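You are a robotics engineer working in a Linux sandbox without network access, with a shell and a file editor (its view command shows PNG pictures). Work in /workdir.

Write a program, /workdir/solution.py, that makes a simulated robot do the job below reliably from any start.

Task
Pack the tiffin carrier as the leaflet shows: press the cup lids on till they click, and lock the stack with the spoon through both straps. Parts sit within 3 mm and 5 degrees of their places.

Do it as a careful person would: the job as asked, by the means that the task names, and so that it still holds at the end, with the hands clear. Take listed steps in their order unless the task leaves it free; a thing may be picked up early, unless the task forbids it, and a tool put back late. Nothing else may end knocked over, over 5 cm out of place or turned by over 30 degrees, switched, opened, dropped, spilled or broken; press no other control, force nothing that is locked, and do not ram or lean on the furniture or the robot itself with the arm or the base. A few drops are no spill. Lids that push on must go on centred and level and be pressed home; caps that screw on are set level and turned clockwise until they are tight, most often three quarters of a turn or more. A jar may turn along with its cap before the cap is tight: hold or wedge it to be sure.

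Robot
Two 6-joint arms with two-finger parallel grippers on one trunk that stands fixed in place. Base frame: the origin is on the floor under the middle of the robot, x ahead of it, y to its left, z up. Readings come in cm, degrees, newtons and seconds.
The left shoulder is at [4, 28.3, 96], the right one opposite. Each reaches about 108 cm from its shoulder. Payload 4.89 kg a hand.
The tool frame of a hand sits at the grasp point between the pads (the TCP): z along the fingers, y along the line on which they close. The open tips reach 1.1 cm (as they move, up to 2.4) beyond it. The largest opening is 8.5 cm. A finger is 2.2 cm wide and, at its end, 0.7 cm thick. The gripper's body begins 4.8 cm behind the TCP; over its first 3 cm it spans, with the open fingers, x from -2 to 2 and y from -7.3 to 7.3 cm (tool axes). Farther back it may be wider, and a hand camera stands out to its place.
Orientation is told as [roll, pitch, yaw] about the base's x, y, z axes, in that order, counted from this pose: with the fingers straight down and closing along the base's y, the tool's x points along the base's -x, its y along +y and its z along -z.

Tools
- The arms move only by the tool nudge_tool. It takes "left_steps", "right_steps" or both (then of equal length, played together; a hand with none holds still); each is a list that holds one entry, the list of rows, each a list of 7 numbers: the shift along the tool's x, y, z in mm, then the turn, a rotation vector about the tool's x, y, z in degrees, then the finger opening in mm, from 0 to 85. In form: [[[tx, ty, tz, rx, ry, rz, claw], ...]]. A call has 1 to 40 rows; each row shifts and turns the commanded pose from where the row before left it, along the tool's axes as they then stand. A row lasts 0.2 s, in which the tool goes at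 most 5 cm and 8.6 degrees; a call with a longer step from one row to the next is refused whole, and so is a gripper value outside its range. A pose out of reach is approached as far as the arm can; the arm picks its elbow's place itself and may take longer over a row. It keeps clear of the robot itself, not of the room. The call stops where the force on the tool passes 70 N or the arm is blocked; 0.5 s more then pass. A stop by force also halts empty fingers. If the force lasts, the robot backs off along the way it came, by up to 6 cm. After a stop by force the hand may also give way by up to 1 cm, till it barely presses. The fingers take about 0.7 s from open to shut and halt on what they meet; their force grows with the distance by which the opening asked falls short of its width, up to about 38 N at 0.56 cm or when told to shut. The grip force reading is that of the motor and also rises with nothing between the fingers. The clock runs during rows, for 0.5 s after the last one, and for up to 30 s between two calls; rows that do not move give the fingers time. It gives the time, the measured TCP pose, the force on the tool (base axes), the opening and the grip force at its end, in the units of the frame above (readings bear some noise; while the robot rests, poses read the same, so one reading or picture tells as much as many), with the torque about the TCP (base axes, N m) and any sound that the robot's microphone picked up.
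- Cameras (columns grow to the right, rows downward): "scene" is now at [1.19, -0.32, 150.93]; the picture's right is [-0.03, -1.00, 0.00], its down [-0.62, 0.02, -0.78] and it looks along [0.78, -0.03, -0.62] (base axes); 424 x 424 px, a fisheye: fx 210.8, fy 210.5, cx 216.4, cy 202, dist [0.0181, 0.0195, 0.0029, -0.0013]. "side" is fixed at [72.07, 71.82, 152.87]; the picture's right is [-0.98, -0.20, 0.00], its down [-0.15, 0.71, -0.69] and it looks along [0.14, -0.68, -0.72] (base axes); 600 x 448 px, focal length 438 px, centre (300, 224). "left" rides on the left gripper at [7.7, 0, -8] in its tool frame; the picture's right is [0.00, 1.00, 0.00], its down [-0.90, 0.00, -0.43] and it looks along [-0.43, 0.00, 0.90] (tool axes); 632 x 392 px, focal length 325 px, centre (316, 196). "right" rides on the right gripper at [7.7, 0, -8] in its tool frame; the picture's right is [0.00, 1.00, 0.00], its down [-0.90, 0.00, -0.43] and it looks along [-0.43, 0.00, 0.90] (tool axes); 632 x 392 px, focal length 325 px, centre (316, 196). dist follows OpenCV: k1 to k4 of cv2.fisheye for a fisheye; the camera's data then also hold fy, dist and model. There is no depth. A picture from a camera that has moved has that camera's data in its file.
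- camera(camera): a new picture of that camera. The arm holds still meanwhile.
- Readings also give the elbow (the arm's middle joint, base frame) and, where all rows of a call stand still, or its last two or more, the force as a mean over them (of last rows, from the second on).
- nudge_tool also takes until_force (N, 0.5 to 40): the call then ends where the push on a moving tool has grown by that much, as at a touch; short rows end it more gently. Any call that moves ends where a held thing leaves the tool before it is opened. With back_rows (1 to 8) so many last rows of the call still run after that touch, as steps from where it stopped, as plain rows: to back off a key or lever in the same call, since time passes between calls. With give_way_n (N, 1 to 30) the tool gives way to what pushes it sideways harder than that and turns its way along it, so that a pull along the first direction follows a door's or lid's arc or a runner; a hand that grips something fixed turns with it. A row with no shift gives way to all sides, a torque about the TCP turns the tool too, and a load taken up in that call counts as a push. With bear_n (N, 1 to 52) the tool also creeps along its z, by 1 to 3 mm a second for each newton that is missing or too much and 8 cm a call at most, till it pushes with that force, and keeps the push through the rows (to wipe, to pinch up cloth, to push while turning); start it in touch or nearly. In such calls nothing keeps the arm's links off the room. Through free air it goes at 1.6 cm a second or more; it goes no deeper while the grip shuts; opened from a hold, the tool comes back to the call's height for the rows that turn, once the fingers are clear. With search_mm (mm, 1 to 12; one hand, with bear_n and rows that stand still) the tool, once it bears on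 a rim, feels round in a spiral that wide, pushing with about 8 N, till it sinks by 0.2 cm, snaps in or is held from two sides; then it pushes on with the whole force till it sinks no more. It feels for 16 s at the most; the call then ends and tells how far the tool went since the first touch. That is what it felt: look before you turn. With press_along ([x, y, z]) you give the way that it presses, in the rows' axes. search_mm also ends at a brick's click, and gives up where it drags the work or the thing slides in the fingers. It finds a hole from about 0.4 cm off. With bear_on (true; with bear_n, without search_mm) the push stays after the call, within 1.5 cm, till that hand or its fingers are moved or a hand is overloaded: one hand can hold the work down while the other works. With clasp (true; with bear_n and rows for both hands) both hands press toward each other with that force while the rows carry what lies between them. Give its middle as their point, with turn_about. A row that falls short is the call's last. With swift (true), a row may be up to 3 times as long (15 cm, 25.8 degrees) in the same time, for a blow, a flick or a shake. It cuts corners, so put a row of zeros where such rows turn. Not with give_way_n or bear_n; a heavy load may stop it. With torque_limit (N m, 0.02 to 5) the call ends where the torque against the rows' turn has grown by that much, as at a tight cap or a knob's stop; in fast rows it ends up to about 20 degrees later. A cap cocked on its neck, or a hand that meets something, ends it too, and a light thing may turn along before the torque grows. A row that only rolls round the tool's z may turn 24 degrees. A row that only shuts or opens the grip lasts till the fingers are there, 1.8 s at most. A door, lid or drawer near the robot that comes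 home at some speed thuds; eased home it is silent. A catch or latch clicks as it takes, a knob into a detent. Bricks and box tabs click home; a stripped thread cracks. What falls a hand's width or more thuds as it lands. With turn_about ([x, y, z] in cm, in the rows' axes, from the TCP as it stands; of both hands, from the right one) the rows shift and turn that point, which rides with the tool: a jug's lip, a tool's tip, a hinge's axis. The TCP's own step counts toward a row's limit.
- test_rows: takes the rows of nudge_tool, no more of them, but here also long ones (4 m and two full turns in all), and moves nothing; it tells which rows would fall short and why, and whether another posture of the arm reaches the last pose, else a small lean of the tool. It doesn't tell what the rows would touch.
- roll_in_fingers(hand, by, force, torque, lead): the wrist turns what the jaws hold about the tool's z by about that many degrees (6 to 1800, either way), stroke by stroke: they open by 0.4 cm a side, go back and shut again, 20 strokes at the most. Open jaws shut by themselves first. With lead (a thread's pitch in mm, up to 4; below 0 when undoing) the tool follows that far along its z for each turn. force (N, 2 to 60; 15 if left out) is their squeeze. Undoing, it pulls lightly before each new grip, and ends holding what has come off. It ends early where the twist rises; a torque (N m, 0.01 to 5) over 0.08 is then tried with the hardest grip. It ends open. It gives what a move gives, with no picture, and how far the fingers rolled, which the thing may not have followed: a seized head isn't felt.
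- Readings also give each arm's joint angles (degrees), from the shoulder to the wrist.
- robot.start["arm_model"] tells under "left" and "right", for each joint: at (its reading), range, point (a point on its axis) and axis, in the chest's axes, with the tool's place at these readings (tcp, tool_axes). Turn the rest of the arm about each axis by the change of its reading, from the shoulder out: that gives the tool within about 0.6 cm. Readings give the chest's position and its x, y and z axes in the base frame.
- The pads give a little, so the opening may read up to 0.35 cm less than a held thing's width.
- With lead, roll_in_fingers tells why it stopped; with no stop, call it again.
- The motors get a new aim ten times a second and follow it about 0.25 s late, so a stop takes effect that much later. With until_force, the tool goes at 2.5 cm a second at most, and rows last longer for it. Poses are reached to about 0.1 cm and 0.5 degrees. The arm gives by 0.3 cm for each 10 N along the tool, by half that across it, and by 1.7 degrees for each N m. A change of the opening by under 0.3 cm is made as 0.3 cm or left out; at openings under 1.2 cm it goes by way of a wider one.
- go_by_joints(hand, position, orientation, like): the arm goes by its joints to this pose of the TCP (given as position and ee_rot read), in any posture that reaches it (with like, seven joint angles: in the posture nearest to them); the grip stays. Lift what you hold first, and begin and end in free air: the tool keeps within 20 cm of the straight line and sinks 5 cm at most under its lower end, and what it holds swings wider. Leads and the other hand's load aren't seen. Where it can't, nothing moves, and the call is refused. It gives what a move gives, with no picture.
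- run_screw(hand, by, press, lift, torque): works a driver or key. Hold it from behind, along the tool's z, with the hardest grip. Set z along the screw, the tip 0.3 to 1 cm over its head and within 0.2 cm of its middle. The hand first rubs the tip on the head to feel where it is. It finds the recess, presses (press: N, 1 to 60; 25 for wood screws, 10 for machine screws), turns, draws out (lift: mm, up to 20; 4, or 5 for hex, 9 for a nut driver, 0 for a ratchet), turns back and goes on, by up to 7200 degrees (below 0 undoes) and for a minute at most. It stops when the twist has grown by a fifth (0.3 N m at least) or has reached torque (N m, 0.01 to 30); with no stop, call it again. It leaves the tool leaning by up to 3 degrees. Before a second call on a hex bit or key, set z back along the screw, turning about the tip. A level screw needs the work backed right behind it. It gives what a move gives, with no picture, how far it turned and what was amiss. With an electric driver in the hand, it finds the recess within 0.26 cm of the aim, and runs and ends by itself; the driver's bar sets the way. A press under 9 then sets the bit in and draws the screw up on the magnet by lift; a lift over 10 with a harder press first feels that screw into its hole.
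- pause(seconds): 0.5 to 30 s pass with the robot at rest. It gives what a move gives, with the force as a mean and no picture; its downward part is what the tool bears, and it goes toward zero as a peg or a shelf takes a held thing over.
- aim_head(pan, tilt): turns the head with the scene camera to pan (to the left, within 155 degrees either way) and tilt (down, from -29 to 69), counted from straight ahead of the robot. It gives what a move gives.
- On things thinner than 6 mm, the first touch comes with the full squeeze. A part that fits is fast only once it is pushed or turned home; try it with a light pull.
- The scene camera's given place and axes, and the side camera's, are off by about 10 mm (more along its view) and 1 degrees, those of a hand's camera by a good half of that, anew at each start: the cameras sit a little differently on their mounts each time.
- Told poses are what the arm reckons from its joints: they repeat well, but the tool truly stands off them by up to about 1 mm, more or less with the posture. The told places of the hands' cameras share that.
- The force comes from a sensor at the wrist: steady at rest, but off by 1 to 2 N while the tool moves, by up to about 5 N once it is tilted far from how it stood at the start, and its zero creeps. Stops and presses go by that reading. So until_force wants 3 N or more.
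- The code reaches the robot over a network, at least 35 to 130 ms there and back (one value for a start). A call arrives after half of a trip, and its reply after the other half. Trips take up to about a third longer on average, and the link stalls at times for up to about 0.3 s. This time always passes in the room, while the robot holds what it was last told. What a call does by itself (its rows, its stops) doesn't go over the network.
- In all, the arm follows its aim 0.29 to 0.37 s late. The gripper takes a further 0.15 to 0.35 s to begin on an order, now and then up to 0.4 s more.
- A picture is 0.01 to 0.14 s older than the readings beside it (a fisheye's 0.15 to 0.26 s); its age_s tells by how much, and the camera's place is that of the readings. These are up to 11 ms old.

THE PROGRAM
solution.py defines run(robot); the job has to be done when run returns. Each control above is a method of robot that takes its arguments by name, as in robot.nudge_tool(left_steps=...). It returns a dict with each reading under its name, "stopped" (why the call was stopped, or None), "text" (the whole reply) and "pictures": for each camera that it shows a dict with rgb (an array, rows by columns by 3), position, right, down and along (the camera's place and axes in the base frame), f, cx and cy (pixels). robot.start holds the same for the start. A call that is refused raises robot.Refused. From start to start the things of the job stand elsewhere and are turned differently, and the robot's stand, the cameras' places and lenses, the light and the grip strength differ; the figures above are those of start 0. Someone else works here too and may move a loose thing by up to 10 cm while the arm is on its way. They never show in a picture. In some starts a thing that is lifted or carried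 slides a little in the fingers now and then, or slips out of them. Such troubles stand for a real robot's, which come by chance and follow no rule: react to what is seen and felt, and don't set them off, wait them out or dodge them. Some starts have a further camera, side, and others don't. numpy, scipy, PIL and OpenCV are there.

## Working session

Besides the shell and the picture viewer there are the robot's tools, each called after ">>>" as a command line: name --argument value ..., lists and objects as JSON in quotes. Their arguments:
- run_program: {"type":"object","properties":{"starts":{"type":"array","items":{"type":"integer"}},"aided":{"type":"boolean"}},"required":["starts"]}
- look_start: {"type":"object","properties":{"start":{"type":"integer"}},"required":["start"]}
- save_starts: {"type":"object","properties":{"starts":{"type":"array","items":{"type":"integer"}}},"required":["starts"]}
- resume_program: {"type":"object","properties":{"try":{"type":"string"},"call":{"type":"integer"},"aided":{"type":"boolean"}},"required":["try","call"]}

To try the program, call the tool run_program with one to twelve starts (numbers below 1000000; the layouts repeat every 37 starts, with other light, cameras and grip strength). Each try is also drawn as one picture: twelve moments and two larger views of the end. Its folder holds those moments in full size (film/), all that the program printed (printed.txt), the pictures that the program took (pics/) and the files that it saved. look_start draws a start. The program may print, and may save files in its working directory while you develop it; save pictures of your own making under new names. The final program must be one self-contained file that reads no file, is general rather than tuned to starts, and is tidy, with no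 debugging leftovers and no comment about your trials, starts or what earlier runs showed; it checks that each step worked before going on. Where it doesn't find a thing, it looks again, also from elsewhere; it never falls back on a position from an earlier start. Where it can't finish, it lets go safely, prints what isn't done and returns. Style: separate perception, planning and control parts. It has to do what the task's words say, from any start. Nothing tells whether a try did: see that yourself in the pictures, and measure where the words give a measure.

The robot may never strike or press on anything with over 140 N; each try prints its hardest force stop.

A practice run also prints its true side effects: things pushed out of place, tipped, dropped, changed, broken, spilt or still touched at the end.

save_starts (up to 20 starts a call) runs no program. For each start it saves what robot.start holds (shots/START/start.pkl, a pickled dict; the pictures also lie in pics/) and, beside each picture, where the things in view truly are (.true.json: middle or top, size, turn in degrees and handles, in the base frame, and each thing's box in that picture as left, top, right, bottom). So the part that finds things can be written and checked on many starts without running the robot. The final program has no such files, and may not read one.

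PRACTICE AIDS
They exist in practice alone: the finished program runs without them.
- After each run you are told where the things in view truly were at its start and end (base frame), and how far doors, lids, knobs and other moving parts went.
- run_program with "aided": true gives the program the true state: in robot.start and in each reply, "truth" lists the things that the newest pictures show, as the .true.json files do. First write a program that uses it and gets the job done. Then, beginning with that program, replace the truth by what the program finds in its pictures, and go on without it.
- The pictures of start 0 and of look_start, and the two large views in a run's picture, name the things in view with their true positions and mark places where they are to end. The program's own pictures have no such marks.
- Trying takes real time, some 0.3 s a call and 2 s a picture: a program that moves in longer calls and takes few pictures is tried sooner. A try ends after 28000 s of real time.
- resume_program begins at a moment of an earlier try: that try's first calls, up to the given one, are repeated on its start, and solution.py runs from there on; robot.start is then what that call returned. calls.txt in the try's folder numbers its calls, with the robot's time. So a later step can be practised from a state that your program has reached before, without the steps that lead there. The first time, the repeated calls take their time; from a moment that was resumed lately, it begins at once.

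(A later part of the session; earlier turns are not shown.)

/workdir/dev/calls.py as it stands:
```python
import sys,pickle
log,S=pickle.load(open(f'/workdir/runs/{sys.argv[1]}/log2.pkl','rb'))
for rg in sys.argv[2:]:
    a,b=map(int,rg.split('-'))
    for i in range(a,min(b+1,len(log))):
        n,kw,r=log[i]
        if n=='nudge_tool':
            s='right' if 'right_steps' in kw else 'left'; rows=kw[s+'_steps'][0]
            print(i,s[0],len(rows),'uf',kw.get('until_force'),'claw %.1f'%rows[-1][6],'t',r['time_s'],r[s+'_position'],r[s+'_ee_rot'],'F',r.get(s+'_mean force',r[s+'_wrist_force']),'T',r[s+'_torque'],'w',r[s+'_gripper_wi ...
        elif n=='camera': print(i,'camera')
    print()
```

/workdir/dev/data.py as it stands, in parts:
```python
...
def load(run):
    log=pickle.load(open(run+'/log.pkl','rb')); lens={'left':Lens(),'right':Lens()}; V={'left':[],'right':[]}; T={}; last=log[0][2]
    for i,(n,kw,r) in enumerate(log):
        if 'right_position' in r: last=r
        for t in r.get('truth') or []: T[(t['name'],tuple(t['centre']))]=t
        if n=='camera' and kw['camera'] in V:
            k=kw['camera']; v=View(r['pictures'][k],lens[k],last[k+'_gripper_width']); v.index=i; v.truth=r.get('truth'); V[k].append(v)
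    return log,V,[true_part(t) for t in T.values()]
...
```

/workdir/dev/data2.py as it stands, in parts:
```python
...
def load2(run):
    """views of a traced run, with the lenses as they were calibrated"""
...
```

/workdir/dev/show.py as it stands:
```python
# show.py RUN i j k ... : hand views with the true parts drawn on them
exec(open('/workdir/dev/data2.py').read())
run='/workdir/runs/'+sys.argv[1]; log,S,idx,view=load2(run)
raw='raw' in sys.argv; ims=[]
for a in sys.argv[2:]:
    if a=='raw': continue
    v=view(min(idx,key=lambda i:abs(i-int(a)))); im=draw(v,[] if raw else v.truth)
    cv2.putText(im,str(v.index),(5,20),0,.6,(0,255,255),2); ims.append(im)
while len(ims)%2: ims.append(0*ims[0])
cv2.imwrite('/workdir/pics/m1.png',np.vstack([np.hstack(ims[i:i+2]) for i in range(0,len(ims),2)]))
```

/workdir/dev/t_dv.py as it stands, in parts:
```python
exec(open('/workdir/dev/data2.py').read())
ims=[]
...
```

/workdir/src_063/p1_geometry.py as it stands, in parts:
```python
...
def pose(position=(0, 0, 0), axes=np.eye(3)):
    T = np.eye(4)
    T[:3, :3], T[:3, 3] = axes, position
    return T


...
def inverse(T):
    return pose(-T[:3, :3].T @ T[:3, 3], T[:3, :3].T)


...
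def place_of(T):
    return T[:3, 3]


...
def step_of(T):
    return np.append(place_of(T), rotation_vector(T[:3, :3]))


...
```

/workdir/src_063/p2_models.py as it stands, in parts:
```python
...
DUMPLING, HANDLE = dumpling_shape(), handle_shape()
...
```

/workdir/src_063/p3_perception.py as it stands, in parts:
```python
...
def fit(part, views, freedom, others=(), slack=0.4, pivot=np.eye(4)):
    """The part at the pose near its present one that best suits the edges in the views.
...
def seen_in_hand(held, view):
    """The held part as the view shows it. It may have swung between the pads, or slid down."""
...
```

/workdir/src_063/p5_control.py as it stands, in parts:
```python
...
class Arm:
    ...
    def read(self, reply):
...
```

```bash
cd /workdir; sed -n '/^def handle_shape/,/^def dumpling/p;/^def frame_shape/,/^def [a-z_]*(/p' src/p2_models.py; OMP_NUM_THREADS=1 python3 dev/show.py 064_start134 707 723 753 758 766 770; python3 - <<'E'
import pickle
log,S=pickle.load(open('/workdir/runs/064_start134/log2.pkl','rb'))
for i in (704,707,712,717,723,728,733,738,743,748,753,758,766):
    T=log[i][2].get('truth') or []
    print(i,[(t['name'][7:],t['centre'],t['yaw'],t['tilt']) for t in T if t['name'] in('tiffin frame','tiffin handle','tiffin cover')])
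E
```

```text
def frame_shape():
    edges = [circle(6.27, 0.95), circle(5.82, 0.95), circle(6.25, 0)]
    solids = [Ring(0, 6.25, 0, 0.4), Ring(5.82, 6.25, 0, 0.95)]
    for sign in (-1, 1):
        for x in (6.25 * sign, 6.55 * sign):
            edges.append(polyline([(x, -1, 1), (x, -1, 17.9), (x, -0.55, 18.5), (x, 0.55, 18.5),
                                   (x, 1, 17.9), (x, 1, 1)], 0.7))
        solids.append(Box((6.4 * sign - 0.15, -1, 0), (6.4 * sign + 0.15, 1, 18.5)))
    return Shape("frame", edges, solids, period=180, rests=[0],
                 doubts=[turned(UP, angle) for angle in range(0, 180, 4)], least_score=0.42)


def handle_shape():
def handle_shape():
    along_x = pose([0, 0, 4.7]) @ turned(Y, 90)
    edges = [rectangle(-7.4, 7.4, -1.7, 1.7, 0.3), outline((-3, 0, 4.7), (3, 0, 4.7), 0.8),
             *(rectangle(x - 0.22, x + 0.22, -1.15, 1.15, 0.3) for x in (-6.4, 6.4))]
    solids = [Box((-7.4, -1.7, 0), (7.4, 1.7, 0.3)), Ring(0, 0.8, -3, 3, along_x)]
    return Shape("handle", edges, solids, period=180, rests=(0, 1.6, 2.4), least_score=0.5)


def spoon_shape(name, least_score):
    angles = np.linspace(-150, 150, 24)
    rims = [edge(heading(angles) * half_axes + [BOWL, 0, 0.3], heading(angles + 90) * half_axes)
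            for half_axes in ([2.2, 1.6, 0], [2.085, 1.485, 0])]
    stem = polyline([(6.4, -0.5, 0.3), (-9.55, -0.5, 0.3), (TIP, -0.15, 0.3), (TIP, 0.15, 0.3),
                     (-9.55, 0.5, 0.3), (6.4, 0.5, 0.3)])
    solids = [Box((TIP, -0.5, 0), (6.4, 0.5, 0.3)), Ring(0, 1.6, 0, 0.3, pose(BOWL * X))]
    return Shape(name, [stem, *rims], solids, period=360, rests=(0.3, 1.9, 2.8), least_score=least_score,
                 doubts=[level_pose(shift * X, yaw) for shift in steps(-6, 6, 0.5) for yaw in (0, 180)])


def board_shape(depth, width):
    x, y = depth / 2, width / 2
    board = Shape("board", [rectangle(-x, x, -y, y, BOARD_THICKNESS, 1.0)],
                  [Box((-x, -y, 1.5), (x, y, BOARD_THICKNESS))], period=180, rests=[0], least_score=0.25)
    board.surface = np.vstack([rectangle(-x, x, -y, y, z, 0.7)[:, :3] for z in (0, BOARD_THICKNESS)])
    return board


def leaflet_shape():
    """A wall just in front of the leaflet, which leans back from behind the boards."""
    lean = turned(Y, 28)
    leaflet = Shape("leaflet", [np.zeros((0, 7))], [Box((0, -30, 0), (0.3, 30, 33), lean)])
    leaflet.surface = apply(lean, grid([0.0], steps(-30, 30, 1.5), steps(0, 33, 1.5)).reshape(-1, 3))
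    return leaflet


def joined(name, base, top, seat, **options):
    """The shape of base with top fixed to it at the pose seat."""
    solids = [replace(solid, frame=seat @ solid.frame) for solid in top.solids]
    return Shape(name, [base.edges, moved(seat, top.edges)], [*base.solids, *solids], **options)


def resting(shape, T):
    """T, shifted so that the shape stands centred on the origin with its lowest point there."""
    points = apply(T, shape.surface)
    low, high = points.min(0), points.max(0)
    return shifted(T, -np.append((low + high)[:2] / 2, low[2]))


def fallen(name, kind, tilt, edges, yaw=0, least_score=0.45, **options):
    """The shape of a part that has tipped over about y by this angle, and then shows these edges."""
    T = resting(kind, turned(Y, tilt) @ turned(UP, yaw))
    solids = [replace(solid, frame=T @ solid.frame) for solid in kind.solids]
    return Shape(name, [moved(T, np.vstack(edges))], solids, kind=kind, least_score=least_score, **options)


FRAME, CUP, LID, DIVIDER = frame_shape(), cup_shape(), lid_shape(), divider_shape()
DUMPLING, HANDLE = dumpling_shape(), handle_shape()
SPOON, THREADED_SPOON = spoon_shape("spoon", 0.58), spoon_shape("threaded spoon", 0.45)
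DEEP_TIN = tin_shape("deep tin", 6.0, (5.7, 0.45))
BREAD_TIN = tin_shape("flatbread tin", 3.6, (5.56, 1.1))
COVER = tin_shape("cover", 2.0, (5.7, 0.45))
LID_SEAT = pose(2.55 * UP)
CLOSED_CUP = joined("closed cup", CUP, LID, LID_SEAT)
CUP_EDGES = [circle(2.35, 3), circle(2.04, 3), circle(2.04, 1.8), circle(2.35, 0.2), circle(2.15, 0),
             outline(0.2 * UP, 3 * UP, 2.35)]
LYING_CUP = fallen("lying cup", CUP, 90, CUP_EDGES, period=360)
UPTURNED_CUP = fallen("upturned cup", CUP, 180, CUP_EDGES, leans=[25], patch=circle(0.8, 3.1))
UPTURNED_LID = fallen("upturned lid", LID, 180, [circle(2.46, 0.5), circle(1.8, 0)], leans=[20, 37, 55],
                      patch=circle(1.0, 2.3), least_score=0.53)
HANDLE_EDGES = [*(polyline([(-7.4, -1.7, z), (-7.4, 1.7, z), (7.4, 1.7, z), (7.4, -1.7, z)]) for z in (-0.05, 0.42)),
                *(outline((4.55 * x, 1.32 * y, 0.5), (4.07 * x, 1.16 * y, 4.0), 0.18)
                  for x in (-1, 1) for y in (-1, 1)), outline((-3, 0, 4.7), (3, 0, 4.7), 0.75)]
LYING_HANDLE = fallen("lying handle", HANDLE, 94, HANDLE_EDGES, yaw=90, period=360)
FALLEN = [LYING_CUP, UPTURNED_CUP, UPTURNED_LID, LYING_HANDLE]
BOARDS, LEAFLET = (board_shape(32.4, 30), board_shape(30, 30)), leaflet_shape()


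@dataclass(eq=False)
class Part:
    shape: Shape
    pose: np.ndarray
    score: float = 0.0  # how well the pictures bore this pose out, from 0 to 1
    redness: float = 0.0  # of a cup's relish

    @property
    def place(self):
        return place_of(self.pose)

    @property
    def middle(self):
        return apply(self.pose, self.shape.height / 2 * UP)

    @property
    def surface(self):
        return apply(self.pose, self.shape.surface)

    def hides(self, eye, points):
        back = inverse(self.pose)
        eye, points = apply(back, eye), apply(back, points)
        return np.any([solid.hides(eye, points) for solid in self.shape.solids], axis=0)


# The robot. MOUNT is the pose of a hand's camera in the tool frame.

ARM_BASE = {"left": np.array([6.0, 42.0, 96.0]), "right": np.array([6.0, -42.0, 96.0])}
MOUNT = pose([7.7, 0, -8]) @ turned(Y, -25.486) @ turned(UP, 90)
WIDE_OPEN = 8.5
SHORTEST_REACH, LONGEST_REACH, WIDEST_ROLL, WRIST_RADIUS = 24.0, 79.3, 168, 7.0


def fingertip(width):
    """How far the fingertips reach beyond the TCP at this opening."""
    return np.sqrt(5.75 ** 2 - (width / 2 - 0.57) ** 2) - 3.3


def finger_boxes(width):
    """Boxes round the finger on the +y side: half its size in x, then its span in y and z."""
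    inner, tip, share = width / 2, fingertip(width), width / WIDE_OPEN
    knee_y, knee_z = 6.3 + share, -6.35 - 2.4 * share
    boxes = [(half, inner, inner + thickness, tip - far, tip - near) for half, thickness, near, far in (
        (1.1, 0.73, 0, 3.8), (0.7, 1.28, 0.65, 4.6), (1.25, 1.05, 3.82, 5.8), (1.25, 1.33, 4.1, 5.8),
        (1.2, 2.85, 4.4, 5.8), (1.2, 3.1, 4.7, 5.8))]
    boxes += [(1.6, 0, max(inner + 0.9, 1.6), -8.5, tip - 5.7), (1.95, 0, max(inner, 2.0), -8.5, -5.2)]
    for k in range(3):
        boxes.append((1.25 + 0.05 * k, 0, np.interp(k + 1, (0, 3), (inner + 3.1, knee_y)),
                      knee_z - 1.2, np.interp(k, (0, 3), (tip - 4.9, knee_z + 0.9))))
    return [((-x, y0, z0), (x, y1, z1)) for x, y0, y1, z0, z1 in boxes]


@functools.cache
def hand_boxes(width):
    """Low and high corners of boxes round the +y half of the hand, with its camera and wrist."""
    body = [((-3, 0, -10), (3, 3.8, -5.2)), ((-3.8, 0, -22), (3.8, 2.2, -9)),
            ((-2.2, 0, -22), (2.2, 3.8, -9)), ((-3.1, 0, -22), (3.1, 3.1, -9)),
            ((6.6, 0, -12), (9.5, 1.5, -8.8)), ((3, 0, -13.2), (7, 1, -10.5)),
            ((-5.5, 0, -12.5), (-3, 1.65, -8.6))]
    return np.moveaxis(np.array(finger_boxes(width) + body, float), 1, 0)


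@functools.cache
def hand_corners(width):
    half = np.vstack([grid(*zip(low, high)).reshape(-1, 3) for low, high in zip(*hand_boxes(width))])
    return np.vstack([half, half * [1, -1, 1]])


@dataclass
class Posture:
    reach: float  # from the shoulder to the forearm's end
    roll: float  # of the last joint
    swing: float  # of the first joint
    wrist: np.ndarray  # middles of balls that enclose the wrist and the forearm's end

    @property
    def strain(self):
        """By how much the arm is beyond its limits; below zero while it is within them."""
        return max(SHORTEST_REACH - self.reach, self.reach - LONGEST_REACH, abs(self.roll) - WIDEST_ROLL)


def posture(side, tool):
    """How the arm stands, elbow up, with its tool at this pose."""
    offset = 13.4 if side == "right" else -13.4
    wrist = place_of(tool) - 24.2 * tool[:3, 2]
    outward = wrist - ARM_BASE[side]
    swing = bearing(outward) - np.degrees(np.arcsin(np.clip(offset / norm(outward[:2]), -1, 1)))
    across = heading(swing + 90)
    link = unit(np.cross(tool[:3, 2], across))
    forearm_end = wrist - 10 * link - offset * across
    roll = np.degrees(np.arctan2(tool[:3, 1] @ link, -tool[:3, 0] @ link))
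    balls = np.array([wrist, wrist - 10 * link, forearm_end])
    return Posture(norm(forearm_end - ARM_BASE[side]), roll, swing, balls)


def pad_edges(width):
    """The edges of the pads that the hand's camera sees, and a step to the bright side of each."""
    face, tip = width / 2, fingertip(width)
    near, far, root = face + 0.15, face + 0.68, tip - 3.79
    edges = [(line((1.1, near, root), (1.1, near, tip - 0.5), 0.2), Y),
             (line((1.1, far, root), (1.1, far, tip - 1.3), 0.2), -Y),
             (line((1.1, near + 0.1, root), (1.1, far - 0.1, root), 0.04), UP),
             (line((-1.1, face, root), (-1.1, face, tip - 0.5), 0.2), -X),
             (line((-0.6, face, tip), (0.6, face, tip), 0.08), UP)]
    samples = np.vstack([samples for samples, _ in edges])
    brighter = np.vstack([np.tile(0.1 * way, (len(samples), 1)) for samples, way in edges])
    mirror = np.diag([1.0, -1.0, 1.0, 1.0])
    return np.vstack([samples, moved(mirror, samples)]), np.vstack([brighter, apply(mirror, brighter)])
704 [('frame', [70.6, -8.7, 83.2], 90.0, 0), ('cover', [70.7, -8.8, 89.5], 68.0, 0), ('handle', [70.6, -8.8, 97.9], 90.0, 1)]
707 [('frame', [70.6, -8.7, 83.2], 90.0, 0), ('cover', [70.7, -8.8, 89.5], 68.0, 0), ('handle', [70.6, -8.8, 96.7], 91.0, 0)]
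712 [('frame', [70.6, -8.7, 83.2], 90.0, 0), ('cover', [70.7, -8.8, 89.5], 68.0, 0), ('handle', [70.7, -8.9, 95.9], 91.0, 0)]
717 [('frame', [70.6, -8.7, 83.2], 90.0, 0), ('cover', [70.7, -8.8, 89.5], 68.0, 0), ('handle', [70.6, -9.0, 95.9], 91.0, 1)]
723 [('frame', [70.6, -8.7, 83.2], 90.0, 0), ('cover', [70.7, -8.8, 89.5], 68.0, 0), ('handle', [70.6, -8.8, 96.0], 91.0, 0)]
728 [('frame', [70.6, -8.7, 83.2], 90.0, 0), ('cover', [70.7, -8.8, 89.5], 68.0, 0), ('handle', [70.7, -9.1, 95.9], 91.0, 0)]
733 [('frame', [70.6, -8.7, 83.2], 90.0, 0), ('cover', [70.7, -8.8, 89.5], 68.0, 0), ('handle', [70.6, -8.6, 95.9], 91.0, 1)]
738 [('frame', [70.6, -8.7, 83.2], 90.0, 0), ('cover', [70.7, -8.8, 89.5], 68.0, 0), ('handle', [70.9, -8.8, 95.9], 91.0, 0)]
743 [('frame', [70.6, -8.7, 83.2], 90.0, 0), ('cover', [70.7, -8.8, 89.5], 68.0, 0), ('handle', [70.9, -9.0, 96.0], 90.0, 1)]
748 [('frame', [70.6, -8.7, 83.2], 90.0, 0), ('cover', [70.7, -8.8, 89.5], 68.0, 0), ('handle', [71.0, -8.7, 95.9], 90.0, 1)]
753 [('frame', [70.6, -8.7, 83.2], 90.0, 0), ('cover', [70.7, -8.8, 89.5], 68.0, 0), ('handle', [70.9, -9.1, 96.0], 90.0, 1)]
758 [('frame', [70.6, -8.7, 83.2], 90.0, 0), ('cover', [70.7, -8.8, 89.5], 68.0, 0), ('handle', [70.9, -8.7, 96.0], 90.0, 0)]
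766 [('frame', [70.6, -8.7, 83.2], 90.0, 0), ('cover', [70.7, -8.8, 89.5], 68.0, 0), ('handle', [70.4, -9.5, 95.2], 91.0, 0)]
```

View /workdir/pics/m1.png

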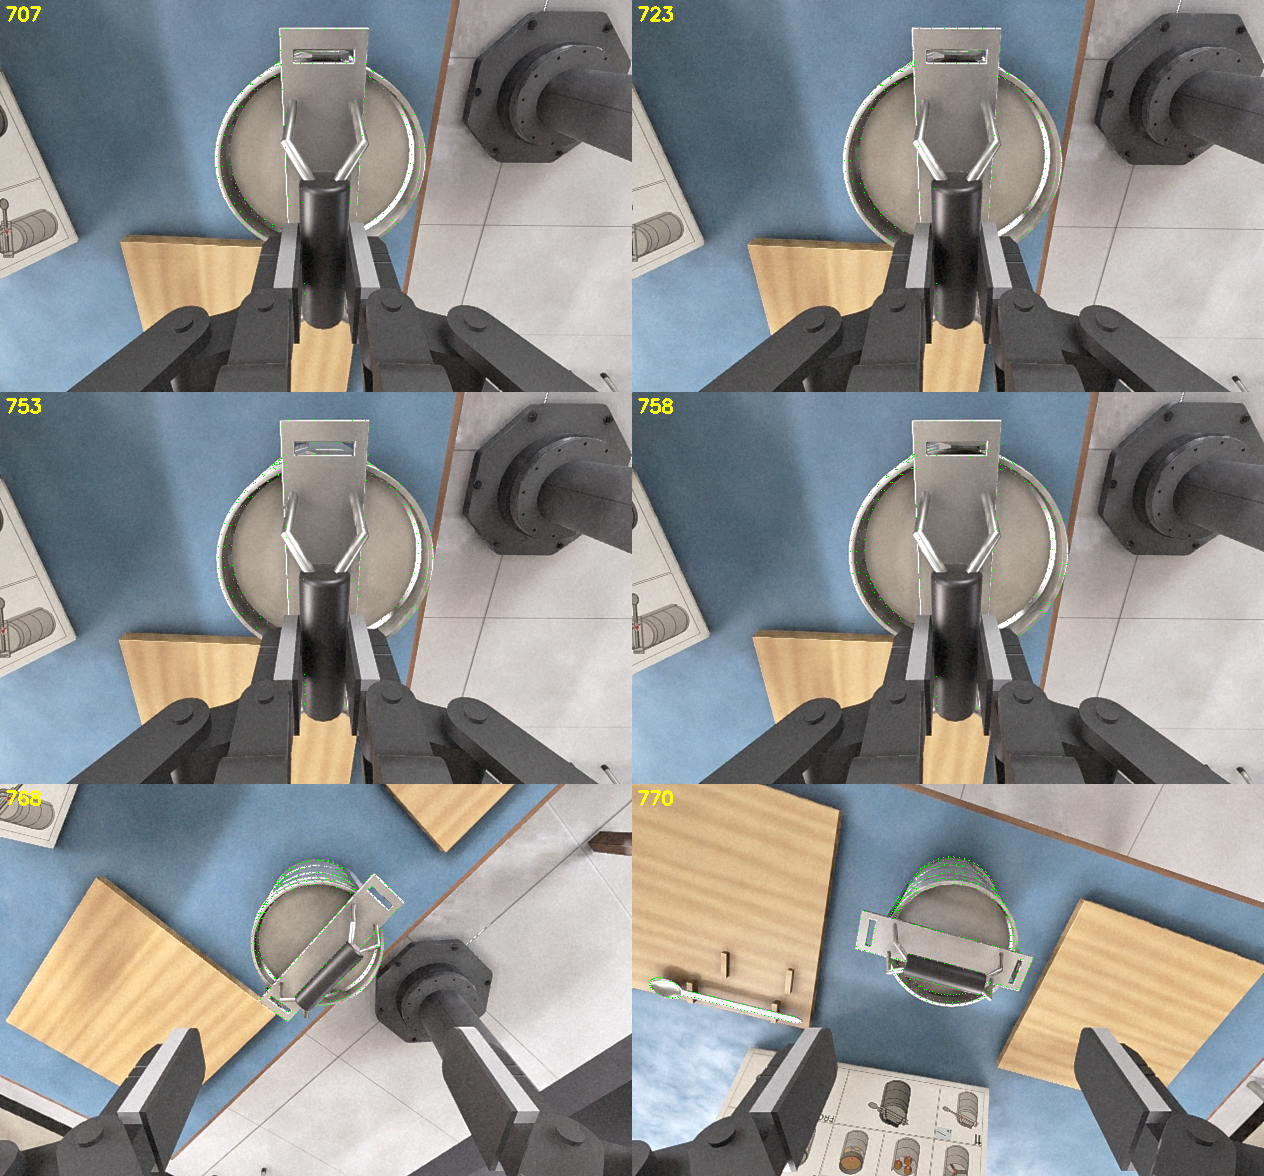

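```bash
cd /workdir; python3 dev/calls.py 064_start134 718-722 754-766 | cut -c1-200; cat > dev/t_h1.py <<'E'
exec(open('/workdir/dev/data2.py').read())
log,S,idx,view=load2('/workdir/runs/064_start134')
v0=view(753); P=[p for p in v0.truth if p.shape is HANDLE][0]; P=fit(P,[v0],[.2,.2,.01,1,1,2])
held=replace(P,pose=inverse(v0.tool)@P.pose)
for c in (743,748,753,758):
    v=view(c); r=seen_in_hand(held,v); print(c,r.score,step_of(inverse(v.tool)@r.pose@inverse(held.pose)),place_of(v.tool),log[c][2]['pictures']['right'].get('age_s'))
E
OMP_NUM_THREADS=1 python3 dev/t_h1.py
```

```text
718 r 3 uf 5.0 claw 0.0 t 1610.5 [70.66, -8.65, 99.43] [-0.2, 0.0, 90.2] F [0.34, -0.34, -1.34] T [0.06, 0.06, -0.01] w 1.67 gf 32.3  
719 r 3 uf 5.0 claw 0.0 t 1611.8 [70.67, -8.75, 99.08] [-0.2, 0.0, 90.7] F [0.32, 0.06, -1.43] T [-0.03, 0.04, 0.0] w 1.67 gf 31.8  
720 r 14 uf 4.0 claw 0.0 t 1615.3 [70.69, -8.67, 98.17] [0.3, 0.0, 90.7] F [0.31, -0.83, -0.85] T [0.08, 0.02, 0.01] w 1.67 gf 31.7  
721 r 4 uf 5.0 claw 0.0 t 1616.8 [70.63, -8.73, 97.66] [-0.2, 0.0, 90.4] F [0.75, 0.27, -0.56] T [-0.09, 0.12, -0.16] w 1.67 gf 31.4  
722 r 6 uf 6.0 claw 0.0 t 1618.8 [70.63, -8.73, 99.43] [-0.2, 0.0, 90.9] F [0.61, -0.04, -1.13] T [-0.01, 0.12, -0.01] w 1.67 gf 32.3  

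754 r 3 uf 5.0 claw 0.0 t 1665.2 [70.88, -8.58, 99.42] [0.0, -0.2, 91.0] F [0.05, -0.52, -1.57] T [0.1, 0.03, 0.01] w 1.67 gf 32.3  
755 r 3 uf 5.0 claw 0.0 t 1666.5 [70.86, -8.66, 99.18] [0.1, 0.3, 91.0] F [0.09, 0.4, -0.95] T [-0.07, 0.03, 0.0] w 1.67 gf 31.9  
756 r 14 uf 4.0 claw 0.0 t 1670.0 [70.88, -8.68, 98.3] [-0.3, 0.1, 90.4] F [-0.58, 0.19, 1.09] T [-0.13, 0.2, -0.07] w 1.67 gf 32.2  
757 r 5 uf 6.0 claw 0.0 t 1671.7 [70.93, -8.7, 99.43] [-0.4, -0.1, 90.5] F [0.44, 0.01, -1.53] T [0.01, 0.11, -0.01] w 1.67 gf 32.2  
758 camera
759 r 5 uf 5.0 claw 0.0 t 1673.8 [70.5, -9.5, 99.4] [0.1, 0.3, 91.0] F [0.61, 0.12, -0.96] T [-0.03, 0.1, -0.01] w 1.67 gf 31.4  
760 r 3 uf 5.0 claw 0.0 t 1675.1 [70.39, -9.49, 99.28] [0.1, -0.2, 91.0] F [0.43, -0.08, -1.0] T [0.02, 0.08, 0.0] w 1.67 gf 31.7  
761 r 20 uf 4.0 claw 0.0 t 1678.1 [70.4, -9.45, 98.68] [0.0, -0.1, 90.5] F [0.8, 0.1, 0.9] T [-0.06, 0.11, 0.03] w 1.67 gf 32.1 in row 12 (right hand): the force on the tool changed by as mu 
762 r 1 uf None claw 30.0 t 1679.4 [70.4, -9.45, 98.68] [0.0, -0.1, 90.5] F [0.78, -0.17, 0.32] T [0.02, 0.16, 0.02] w 3.05 gf 0.1  
763 r 2 uf None claw 30.0 t 1680.5 [70.4, -9.45, 98.68] [0.0, -0.1, 90.5] F [0.8, -0.16, 0.26] T [0.03, 0.1, 0.02] w 3.05 gf 0.1  
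764 r 6 uf 9.0 claw 30.0 t 1682.4 [70.69, -8.84, 100.17] [0.1, -0.1, 90.5] F [0.76, -0.38, -0.47] T [0.05, 0.12, -0.01] w 3.05 gf 0.0  
765 r 5 uf 9.0 claw 30.0 t 1684.1 [70.59, -8.82, 101.22] [0.0, -0.1, 90.5] F [0.97, 0.28, -1.04] T [-0.05, 0.16, 0.0] w 3.05 gf 0.1  
766 r 5 uf None claw 85.0 t 1685.8 [70.61, -8.84, 110.5] [-0.1, -0.1, 91.0] F [0.07, -0.47, -0.29] T [0.06, 0.08, 0.0] w 8.53 gf 0.1  

743 0.5849999846417274 [-0. -0. -0. -0.  0. -0.] [70.99 -8.99 99.45] 0.038
748 0.596589373869932 [-0.   -0.   -0.   -0.    0.    0.03] [71.03 -8.71 99.37] 0.03
753 0.5829058269929479 [-0.   -0.   -0.   -0.    0.    0.04] [70.99 -9.06 99.45] 0.026
758 0.5627396647685048 [-0.   -0.   -0.   -0.    0.    0.07] [70.97 -8.72 99.43] 0.037
```

```bash
cd /workdir; python3 dev/calls.py 064_start133 420-431 | sed -E 's/T \[[-0-9., ]*\]//' | cut -c1-150; grep -n -B6 "touched something" runs/064_start133/out.txt | cut -c1-150;  grep -n -B8 "dumpling slipped" runs/064_start134/out.txt | cut -c1-150; OMP_NUM_THREADS=1 python3 dev/show.py 064_start133 427 465 467 470 472 474 raw
```

```text
420 r 1 uf None claw 44.3 t 974.0 [76.2, -16.49, 77.37] [0.4, -12.2, 29.5] F [0.48, -1.36, 0.76]  w 4.43 gf 0.0  
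421 r 1 uf None claw 40.3 t 975.5 [76.2, -16.49, 77.37] [0.4, -12.2, 29.5] F [0.44, -1.36, 0.77]  w 4.03 gf 0.0  
422 r 1 uf None claw 36.8 t 977.1 [76.18, -16.5, 77.33] [0.4, -12.2, 29.5] F [0.09, -1.47, 1.73]  w 3.75 gf 0.3  
423 r 2 uf None claw 36.8 t 977.6 [76.19, -16.5, 77.34] [0.4, -12.2, 29.5] F [0.35, -1.17, 0.36]  w 3.72 gf 0.0 in row 1 (right hand): the held thing 
424 r 10 uf 9.0 claw 36.8 t 980.2 [76.16, -16.51, 80.88] [-0.1, -12.0, 30.1] F [0.4, -1.47, -0.54]  w 3.72 gf 0.1  
425 r 8 uf None claw 36.8 t 982.5 [76.17, -16.53, 97.32] [-0.1, -12.0, 30.1] F [0.43, -1.25, -0.53]  w 3.72 gf 0.1  
426 r 7 uf None claw 36.8 t 984.5 [81.88, -6.56, 97.38] [0.1, -11.8, 63.2] F [0.74, -1.54, -0.47]  w 3.72 gf 0.4  
427 camera
428 r 3 uf 6.0 claw 36.8 t 985.8 [81.87, -6.59, 97.39] [-0.1, -12.5, 63.2] F [0.92, -1.4, -0.67]  w 3.72 gf 0.0  thud
429 r 40 uf 5.0 claw 36.8 t 994.5 [82.77, -4.79, 87.68] [0.1, -11.8, 63.1] F [1.2, -1.8, -0.1]  w 3.72 gf 0.1  
430 r 4 uf 5.0 claw 36.8 t 995.9 [82.88, -4.69, 87.48] [0.1, -11.8, 63.6] F [1.12, -1.42, -0.33]  w 3.72 gf 0.1  
431 camera

231-[630]   SEAT dumpling 2 s0.38 off [-0.12  0.89 -0.  ] tilt 0.0 yaw 0.0 misfit 3.00 true [-0.14  1.15  0.  ] 102
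232-[630] look over [83.96 -4.17 87.43] []
233-[640]    now missing [] cover s0.65 tilt 15.4/15 err [-0.08 -0.44  0.1 ]
234-[640]   stock
235-[640] PICK dumpling [84.27 -3.74 80.55] right slant 12 merit -0.18 t=935 sim=1388
236-[644]    follow 2 True dumpling s0.31 tilt 0.0/102 err [-0.01 -0.1   0.05] raw s0.34 z 80.48 t 0.0
237:Setback: the hand touched something.
161-[505]    lowered 0.04 miss [-0.05  0.02  0.04] F [-0.32  0.45  0.24] w 3.73
162-[515]    stack 3 stack s0.59 tilt 0.0/0 err [ 0.13 -0.07  0.18] yaw -0.3
163-[515]   SEAT divider s0.64 off [-0.05  0.01 -0.02] tilt 0.5 yaw 0.2 misfit 0.17 true [-0.03  0.08  0.  ] 0
164-[515]   SEAT dumpling 1 s0.53 off [-0.01 -0.02 -0.  ] tilt 0.0 yaw 0.0 misfit 0.08 true [ 0.04  0.05 -0.1 ] 0
165-[515]   stock
166-[515] PICK dumpling [ 80.89 -34.13  75.6 ] right slant 12 merit 0.40 t=811 sim=1200
167-[520]    follow 2 True dumpling s0.57 tilt 0.0/0 err [ 0.08 -0.02  0.  ] raw s0.57 z 75.62 t 0.0
168-[525]    REPLY stopped in row 1 (right hand): the held thing left the tool; the commanded pose is now the measured one 
169:Setback: the dumpling slipped out of the fingers.
```

View /workdir/pics/m1.png

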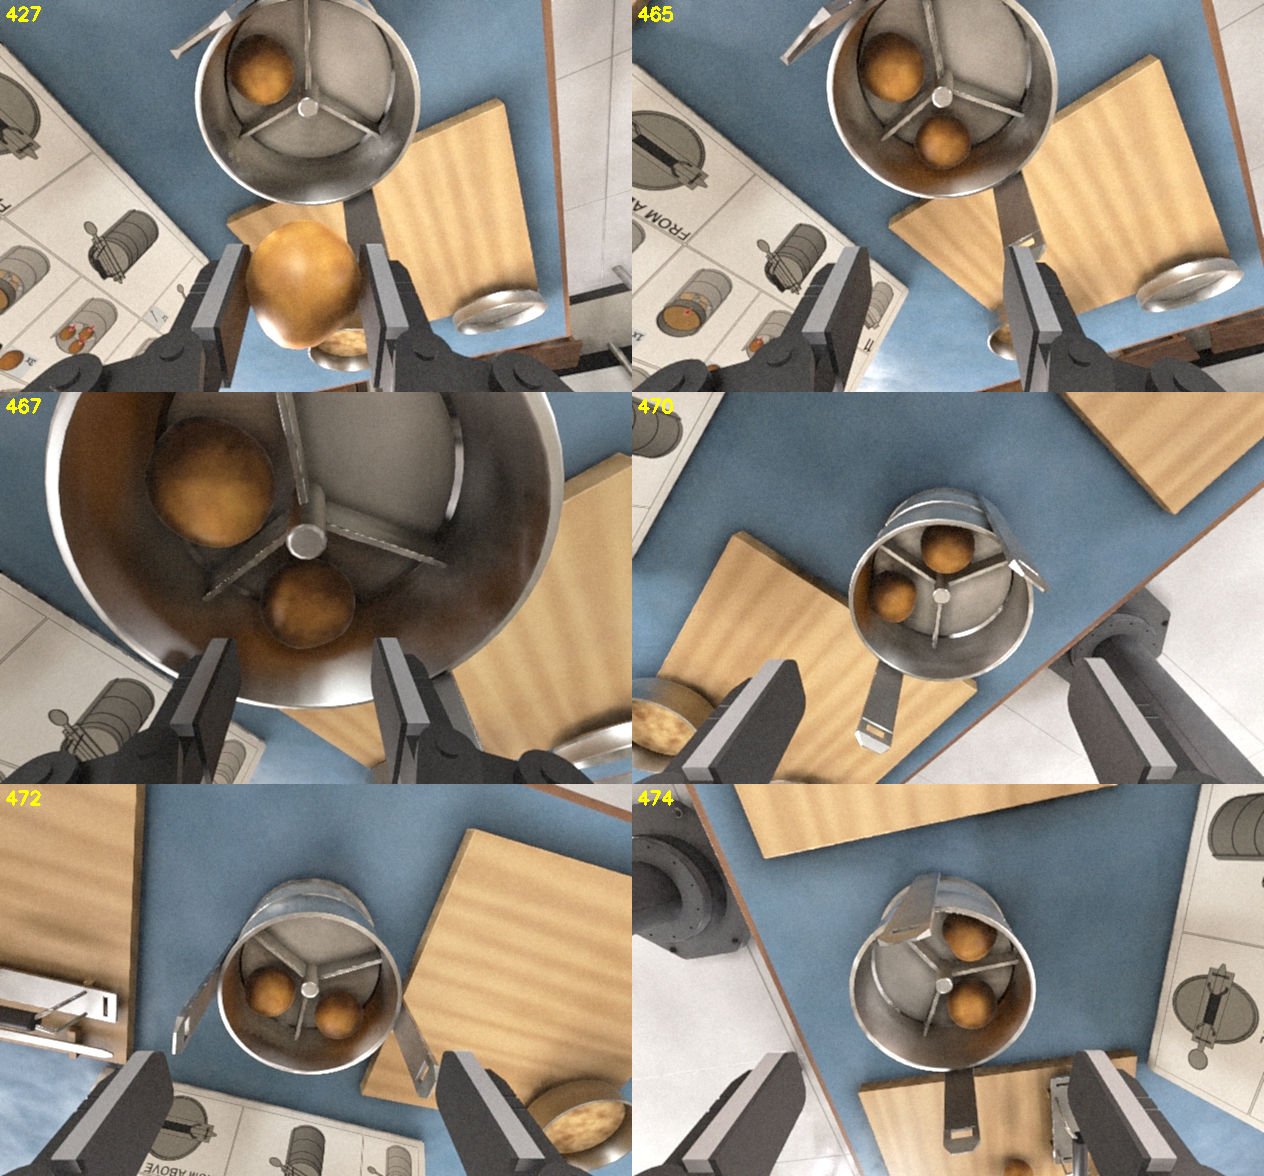

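```bash
cd /workdir; cat > solution.py <<'E'
def run(robot):
    def send(*claws):
        r=robot.nudge_tool(right_steps=[[[0,0,0,0,0,0,10*c] for c in claws]])
        out.append(f"{r['right_gripper_width']:.2f}/{r['right_grip_force']:.1f}{'*' if r['stopped'] else ''}")
        return r['right_gripper_width']
    for a in (3.95,3.9,3.85,3.8,3.75):
      for k in range(6):
        out=[]
        send(a+.35); send(a); send(a,a); send(a); send(a)
        print(a,' '.join(out))
        send(5.8 if k%2==0 else 4.7)
E
```

```text
(no output)
```

>>> resume_program --try "056_start112" --call 391

```text
start 112: the program ran to its end; ended at 1101 s after 180 calls; force stops 0; side effects: none; picture: runs/065_start112/film.png
truly, at the start (base frame, cm): tiffin frame middle [65.8, -54.6, 83.2], turned 169.0 degrees; deep tiffin tin middle [66.8, -28.7, 78.6], turned 26.0 degrees; tiffin cover middle [83.6, -18.1, 76.6], turned 40.0 degrees; flatbread tin middle [97.4, -27.7, 77.4], turned -8.0 degrees; relish cup middle [31.3, -80.8, 77.1], turned -134.0 degrees; tiffin divider middle [36.8, -87.8, 77.4], turned -126.0 degrees; fried dumpling middle [50.5, -63.5, 77.4], turned 45.0 degrees; relish cup middle [34.1, -58.9, 77.1], turned 45.0 degrees; deep tiffin tin middle [81.8, -40.1, 78.6], turned 40.0 degrees; fried dumpling middle [45.8, -68.3, 77.4], turned 85.0 degrees; tiffin handle middle [51.4, -72.0, 79.1], turned -135.0 degrees; relish cup middle [25.7, -75.4, 77.1], turned -65.0 degrees; fried dumpling middle [28.9, -65.1, 77.4], turned -151.0 degrees; locking spoon middle [53.1, -78.6, 76.7], turned -135.0 degrees; relish cup lid middle [45.1, -58.8, 76.7], turned 45.0 degrees; relish cup lid middle [39.6, -64.3, 76.7], turned 45.0 degrees
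truly, at the end (base frame, cm): tiffin frame middle [55.2, -43.9, 83.2], turned -134.0 degrees; deep tiffin tin middle [55.3, -43.9, 77.4], turned 59.0 degrees; tiffin cover middle [83.6, -18.1, 76.6], turned 40.0 degrees; flatbread tin middle [97.4, -27.7, 77.4], turned -8.0 degrees; tiffin divider middle [55.5, -42.6, 82.2], turned -14.0 degrees; fried dumpling middle [50.5, -63.5, 77.4], turned 45.0 degrees; deep tiffin tin middle [55.2, -43.9, 82.9], turned 65.0 degrees; fried dumpling middle [45.8, -68.3, 77.4], turned 85.0 degrees; tiffin handle middle [51.4, -72.0, 79.1], turned -135.0 degrees; fried dumpling middle [28.8, -65.1, 77.4], turned -150.0 degrees; locking spoon middle [53.1, -78.6, 76.7], turned -135.0 degrees; relish board middle [40.8, -71.4, 75.4], turned -135.0 degrees
3.95 4.28/0.0 4.01/0.0 4.01/0.1 4.01/0.1 4.01/0.0
3.95 4.28/0.1 4.01/0.2 4.01/0.2 4.01/0.1 4.01/0.0
3.95 4.28/0.0 4.01/0.1 4.01/0.0 4.01/0.0 4.01/0.1
3.95 4.28/0.1 4.01/0.0 4.01/0.1 4.01/0.1 4.01/0.1
3.95 4.28/0.0 4.01/0.1 4.01/0.2 4.01/0.1 4.01/0.1
3.95 4.28/0.1 4.01/0.0 4.01/0.0 4.01/0.1 4.01/0.1
3.9 4.28/0.1 3.91/0.2 3.91/0.5 3.91/0.7 3.91/0.5
3.9 4.31/0.2 3.91/0.0 3.91/0.0 3.91/0.0 3.91/0.2
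3.9 4.20/0.0 3.91/0.4 3.91/0.5 3.91/0.0 3.91/1.0
3.9 4.24/0.0 3.95/0.3 3.95/0.0 3.95/0.3 3.95/0.2
3.9 4.24/0.0 3.95/0.1 3.95/0.2 3.95/0.2 3.95/0.2
3.9 4.24/0.1 3.95/0.5 3.95/0.4 3.95/0.3 3.95/0.3
3.85 4.24/0.0 3.88/0.6 3.88/0.2 3.88/0.4 3.88/0.3
3.85 4.16/0.1 3.88/0.4 3.88/0.8 3.88/0.1 3.88/0.2
3.85 4.20/0.0 3.91/0.4 3.91/0.1 3.91/0.0 3.91/0.1
3.85 4.20/0.0 3.91/0.4 3.91/0.3 3.91/0.2 3.91/0.2
3.85 4.20/0.0 3.91/0.3 3.91/0.7 3.91/1.0 3.91/0.5
3.85 4.20/0.1 3.84/1.0 3.84/0.4 3.84/0.8 3.84/0.1
3.8 4.12/0.1 3.69/0.9 3.69/1.4 3.69/0.9 3.69/1.1
3.8 4.16/0.0 3.69/1.4 3.69/1.3 3.69/1.6 3.69/0.9
3.8 4.16/0.1 3.80/0.7 3.80/0.5 3.80/0.3 3.80/0.7
3.8 4.20/0.0 3.84/0.7 3.84/1.0 3.84/0.3 3.84/0.6
3.8 4.20/0.0 3.84/0.3 3.84/0.8 3.84/0.2 3.84/1.1
3.8 4.12/0.0 3.84/0.1 3.84/0.4 3.84/0.8 3.84/0.4
3.75 4.12/0.0 3.80/1.1 3.80/1.0 3.80/0.5 3.80/0.6
3.75 4.08/0.0 3.80/0.7 3.80/0.5 3.80/0.1 3.80/0.5
3.75 4.08/0.1 3.65/1.7 3.65/2.3 3.65/1.7 3.65/1.7
3.75 4.12/0.2 3.72/1.3 3.72/1.0 3.72/1.1 3.72/1.3
3.75 4.08/0.0 3.55/2.3 4.71/0.6* 3.80/1.1 3.80/0.6
3.75 4.08/0.1 3.80/0.7 3.80/1.1 3.80/0.7 3.80/1.0
```

```bash
cd /workdir && wc -l src/* && cat build.sh && cat dev/ed.py && cat dev/resume.sh
```

```text
   119 src/p1_geometry.py
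   371 src/p2_models.py
   506 src/p3_perception.py
   488 src/p4_planning.py
   189 src/p5_control.py
   522 src/p6_job.py
  2195 total
#!/bin/bash
cd /workdir; cat src/p[1-6]*.py > solution.py; for f in "$@"; do cat dev/$f.py >> solution.py; done; python3 -c "import ast;ast.parse(open('solution.py').read())"
p1='/workdir/src/p1_geometry.py';p2='/workdir/src/p2_models.py'; p3='/workdir/src/p3_perception.py'; p4='/workdir/src/p4_planning.py'; p5='/workdir/src/p5_control.py'; p6='/workdir/src/p6_job.py'; tr='/workdir/dev/trace.py'
def sub(f,a,b,n=1):
    s=open(f).read(); assert a in s,(f,a); open(f,'w').write(s.replace(a,b,n))
def cut(f,a,b,new):
    s=open(f).read(); i=s.index(a); j=s.index(b,i) if b else len(s); open(f,'w').write(s[:i]+new+s[j:])
#!/bin/bash
# resume.sh "RUN:CALL RUN:CALL ..." [extra dev files]: build with the states that the runs had at those calls
cd /workdir; r=$1; shift 1; ./build.sh trace "$@"
python3 - $r >> solution.py <<'P'
import sys,pickle
D={}
for a in sys.argv[1:]:
    run,c,*c0=a.split(':'); c=int(c); c0=int(c0[0]) if c0 else c; log,S=pickle.load(open(f'/workdir/runs/{run}/log2.pkl','rb'))
    t=[r['time_s'] for _,_,r in log[:c+1] if 'time_s' in r][-1]
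    D[float(t)]=[s[1] for s in S if s[0]==c0][-1]
print('_RESUMES='+repr(D))
P
```

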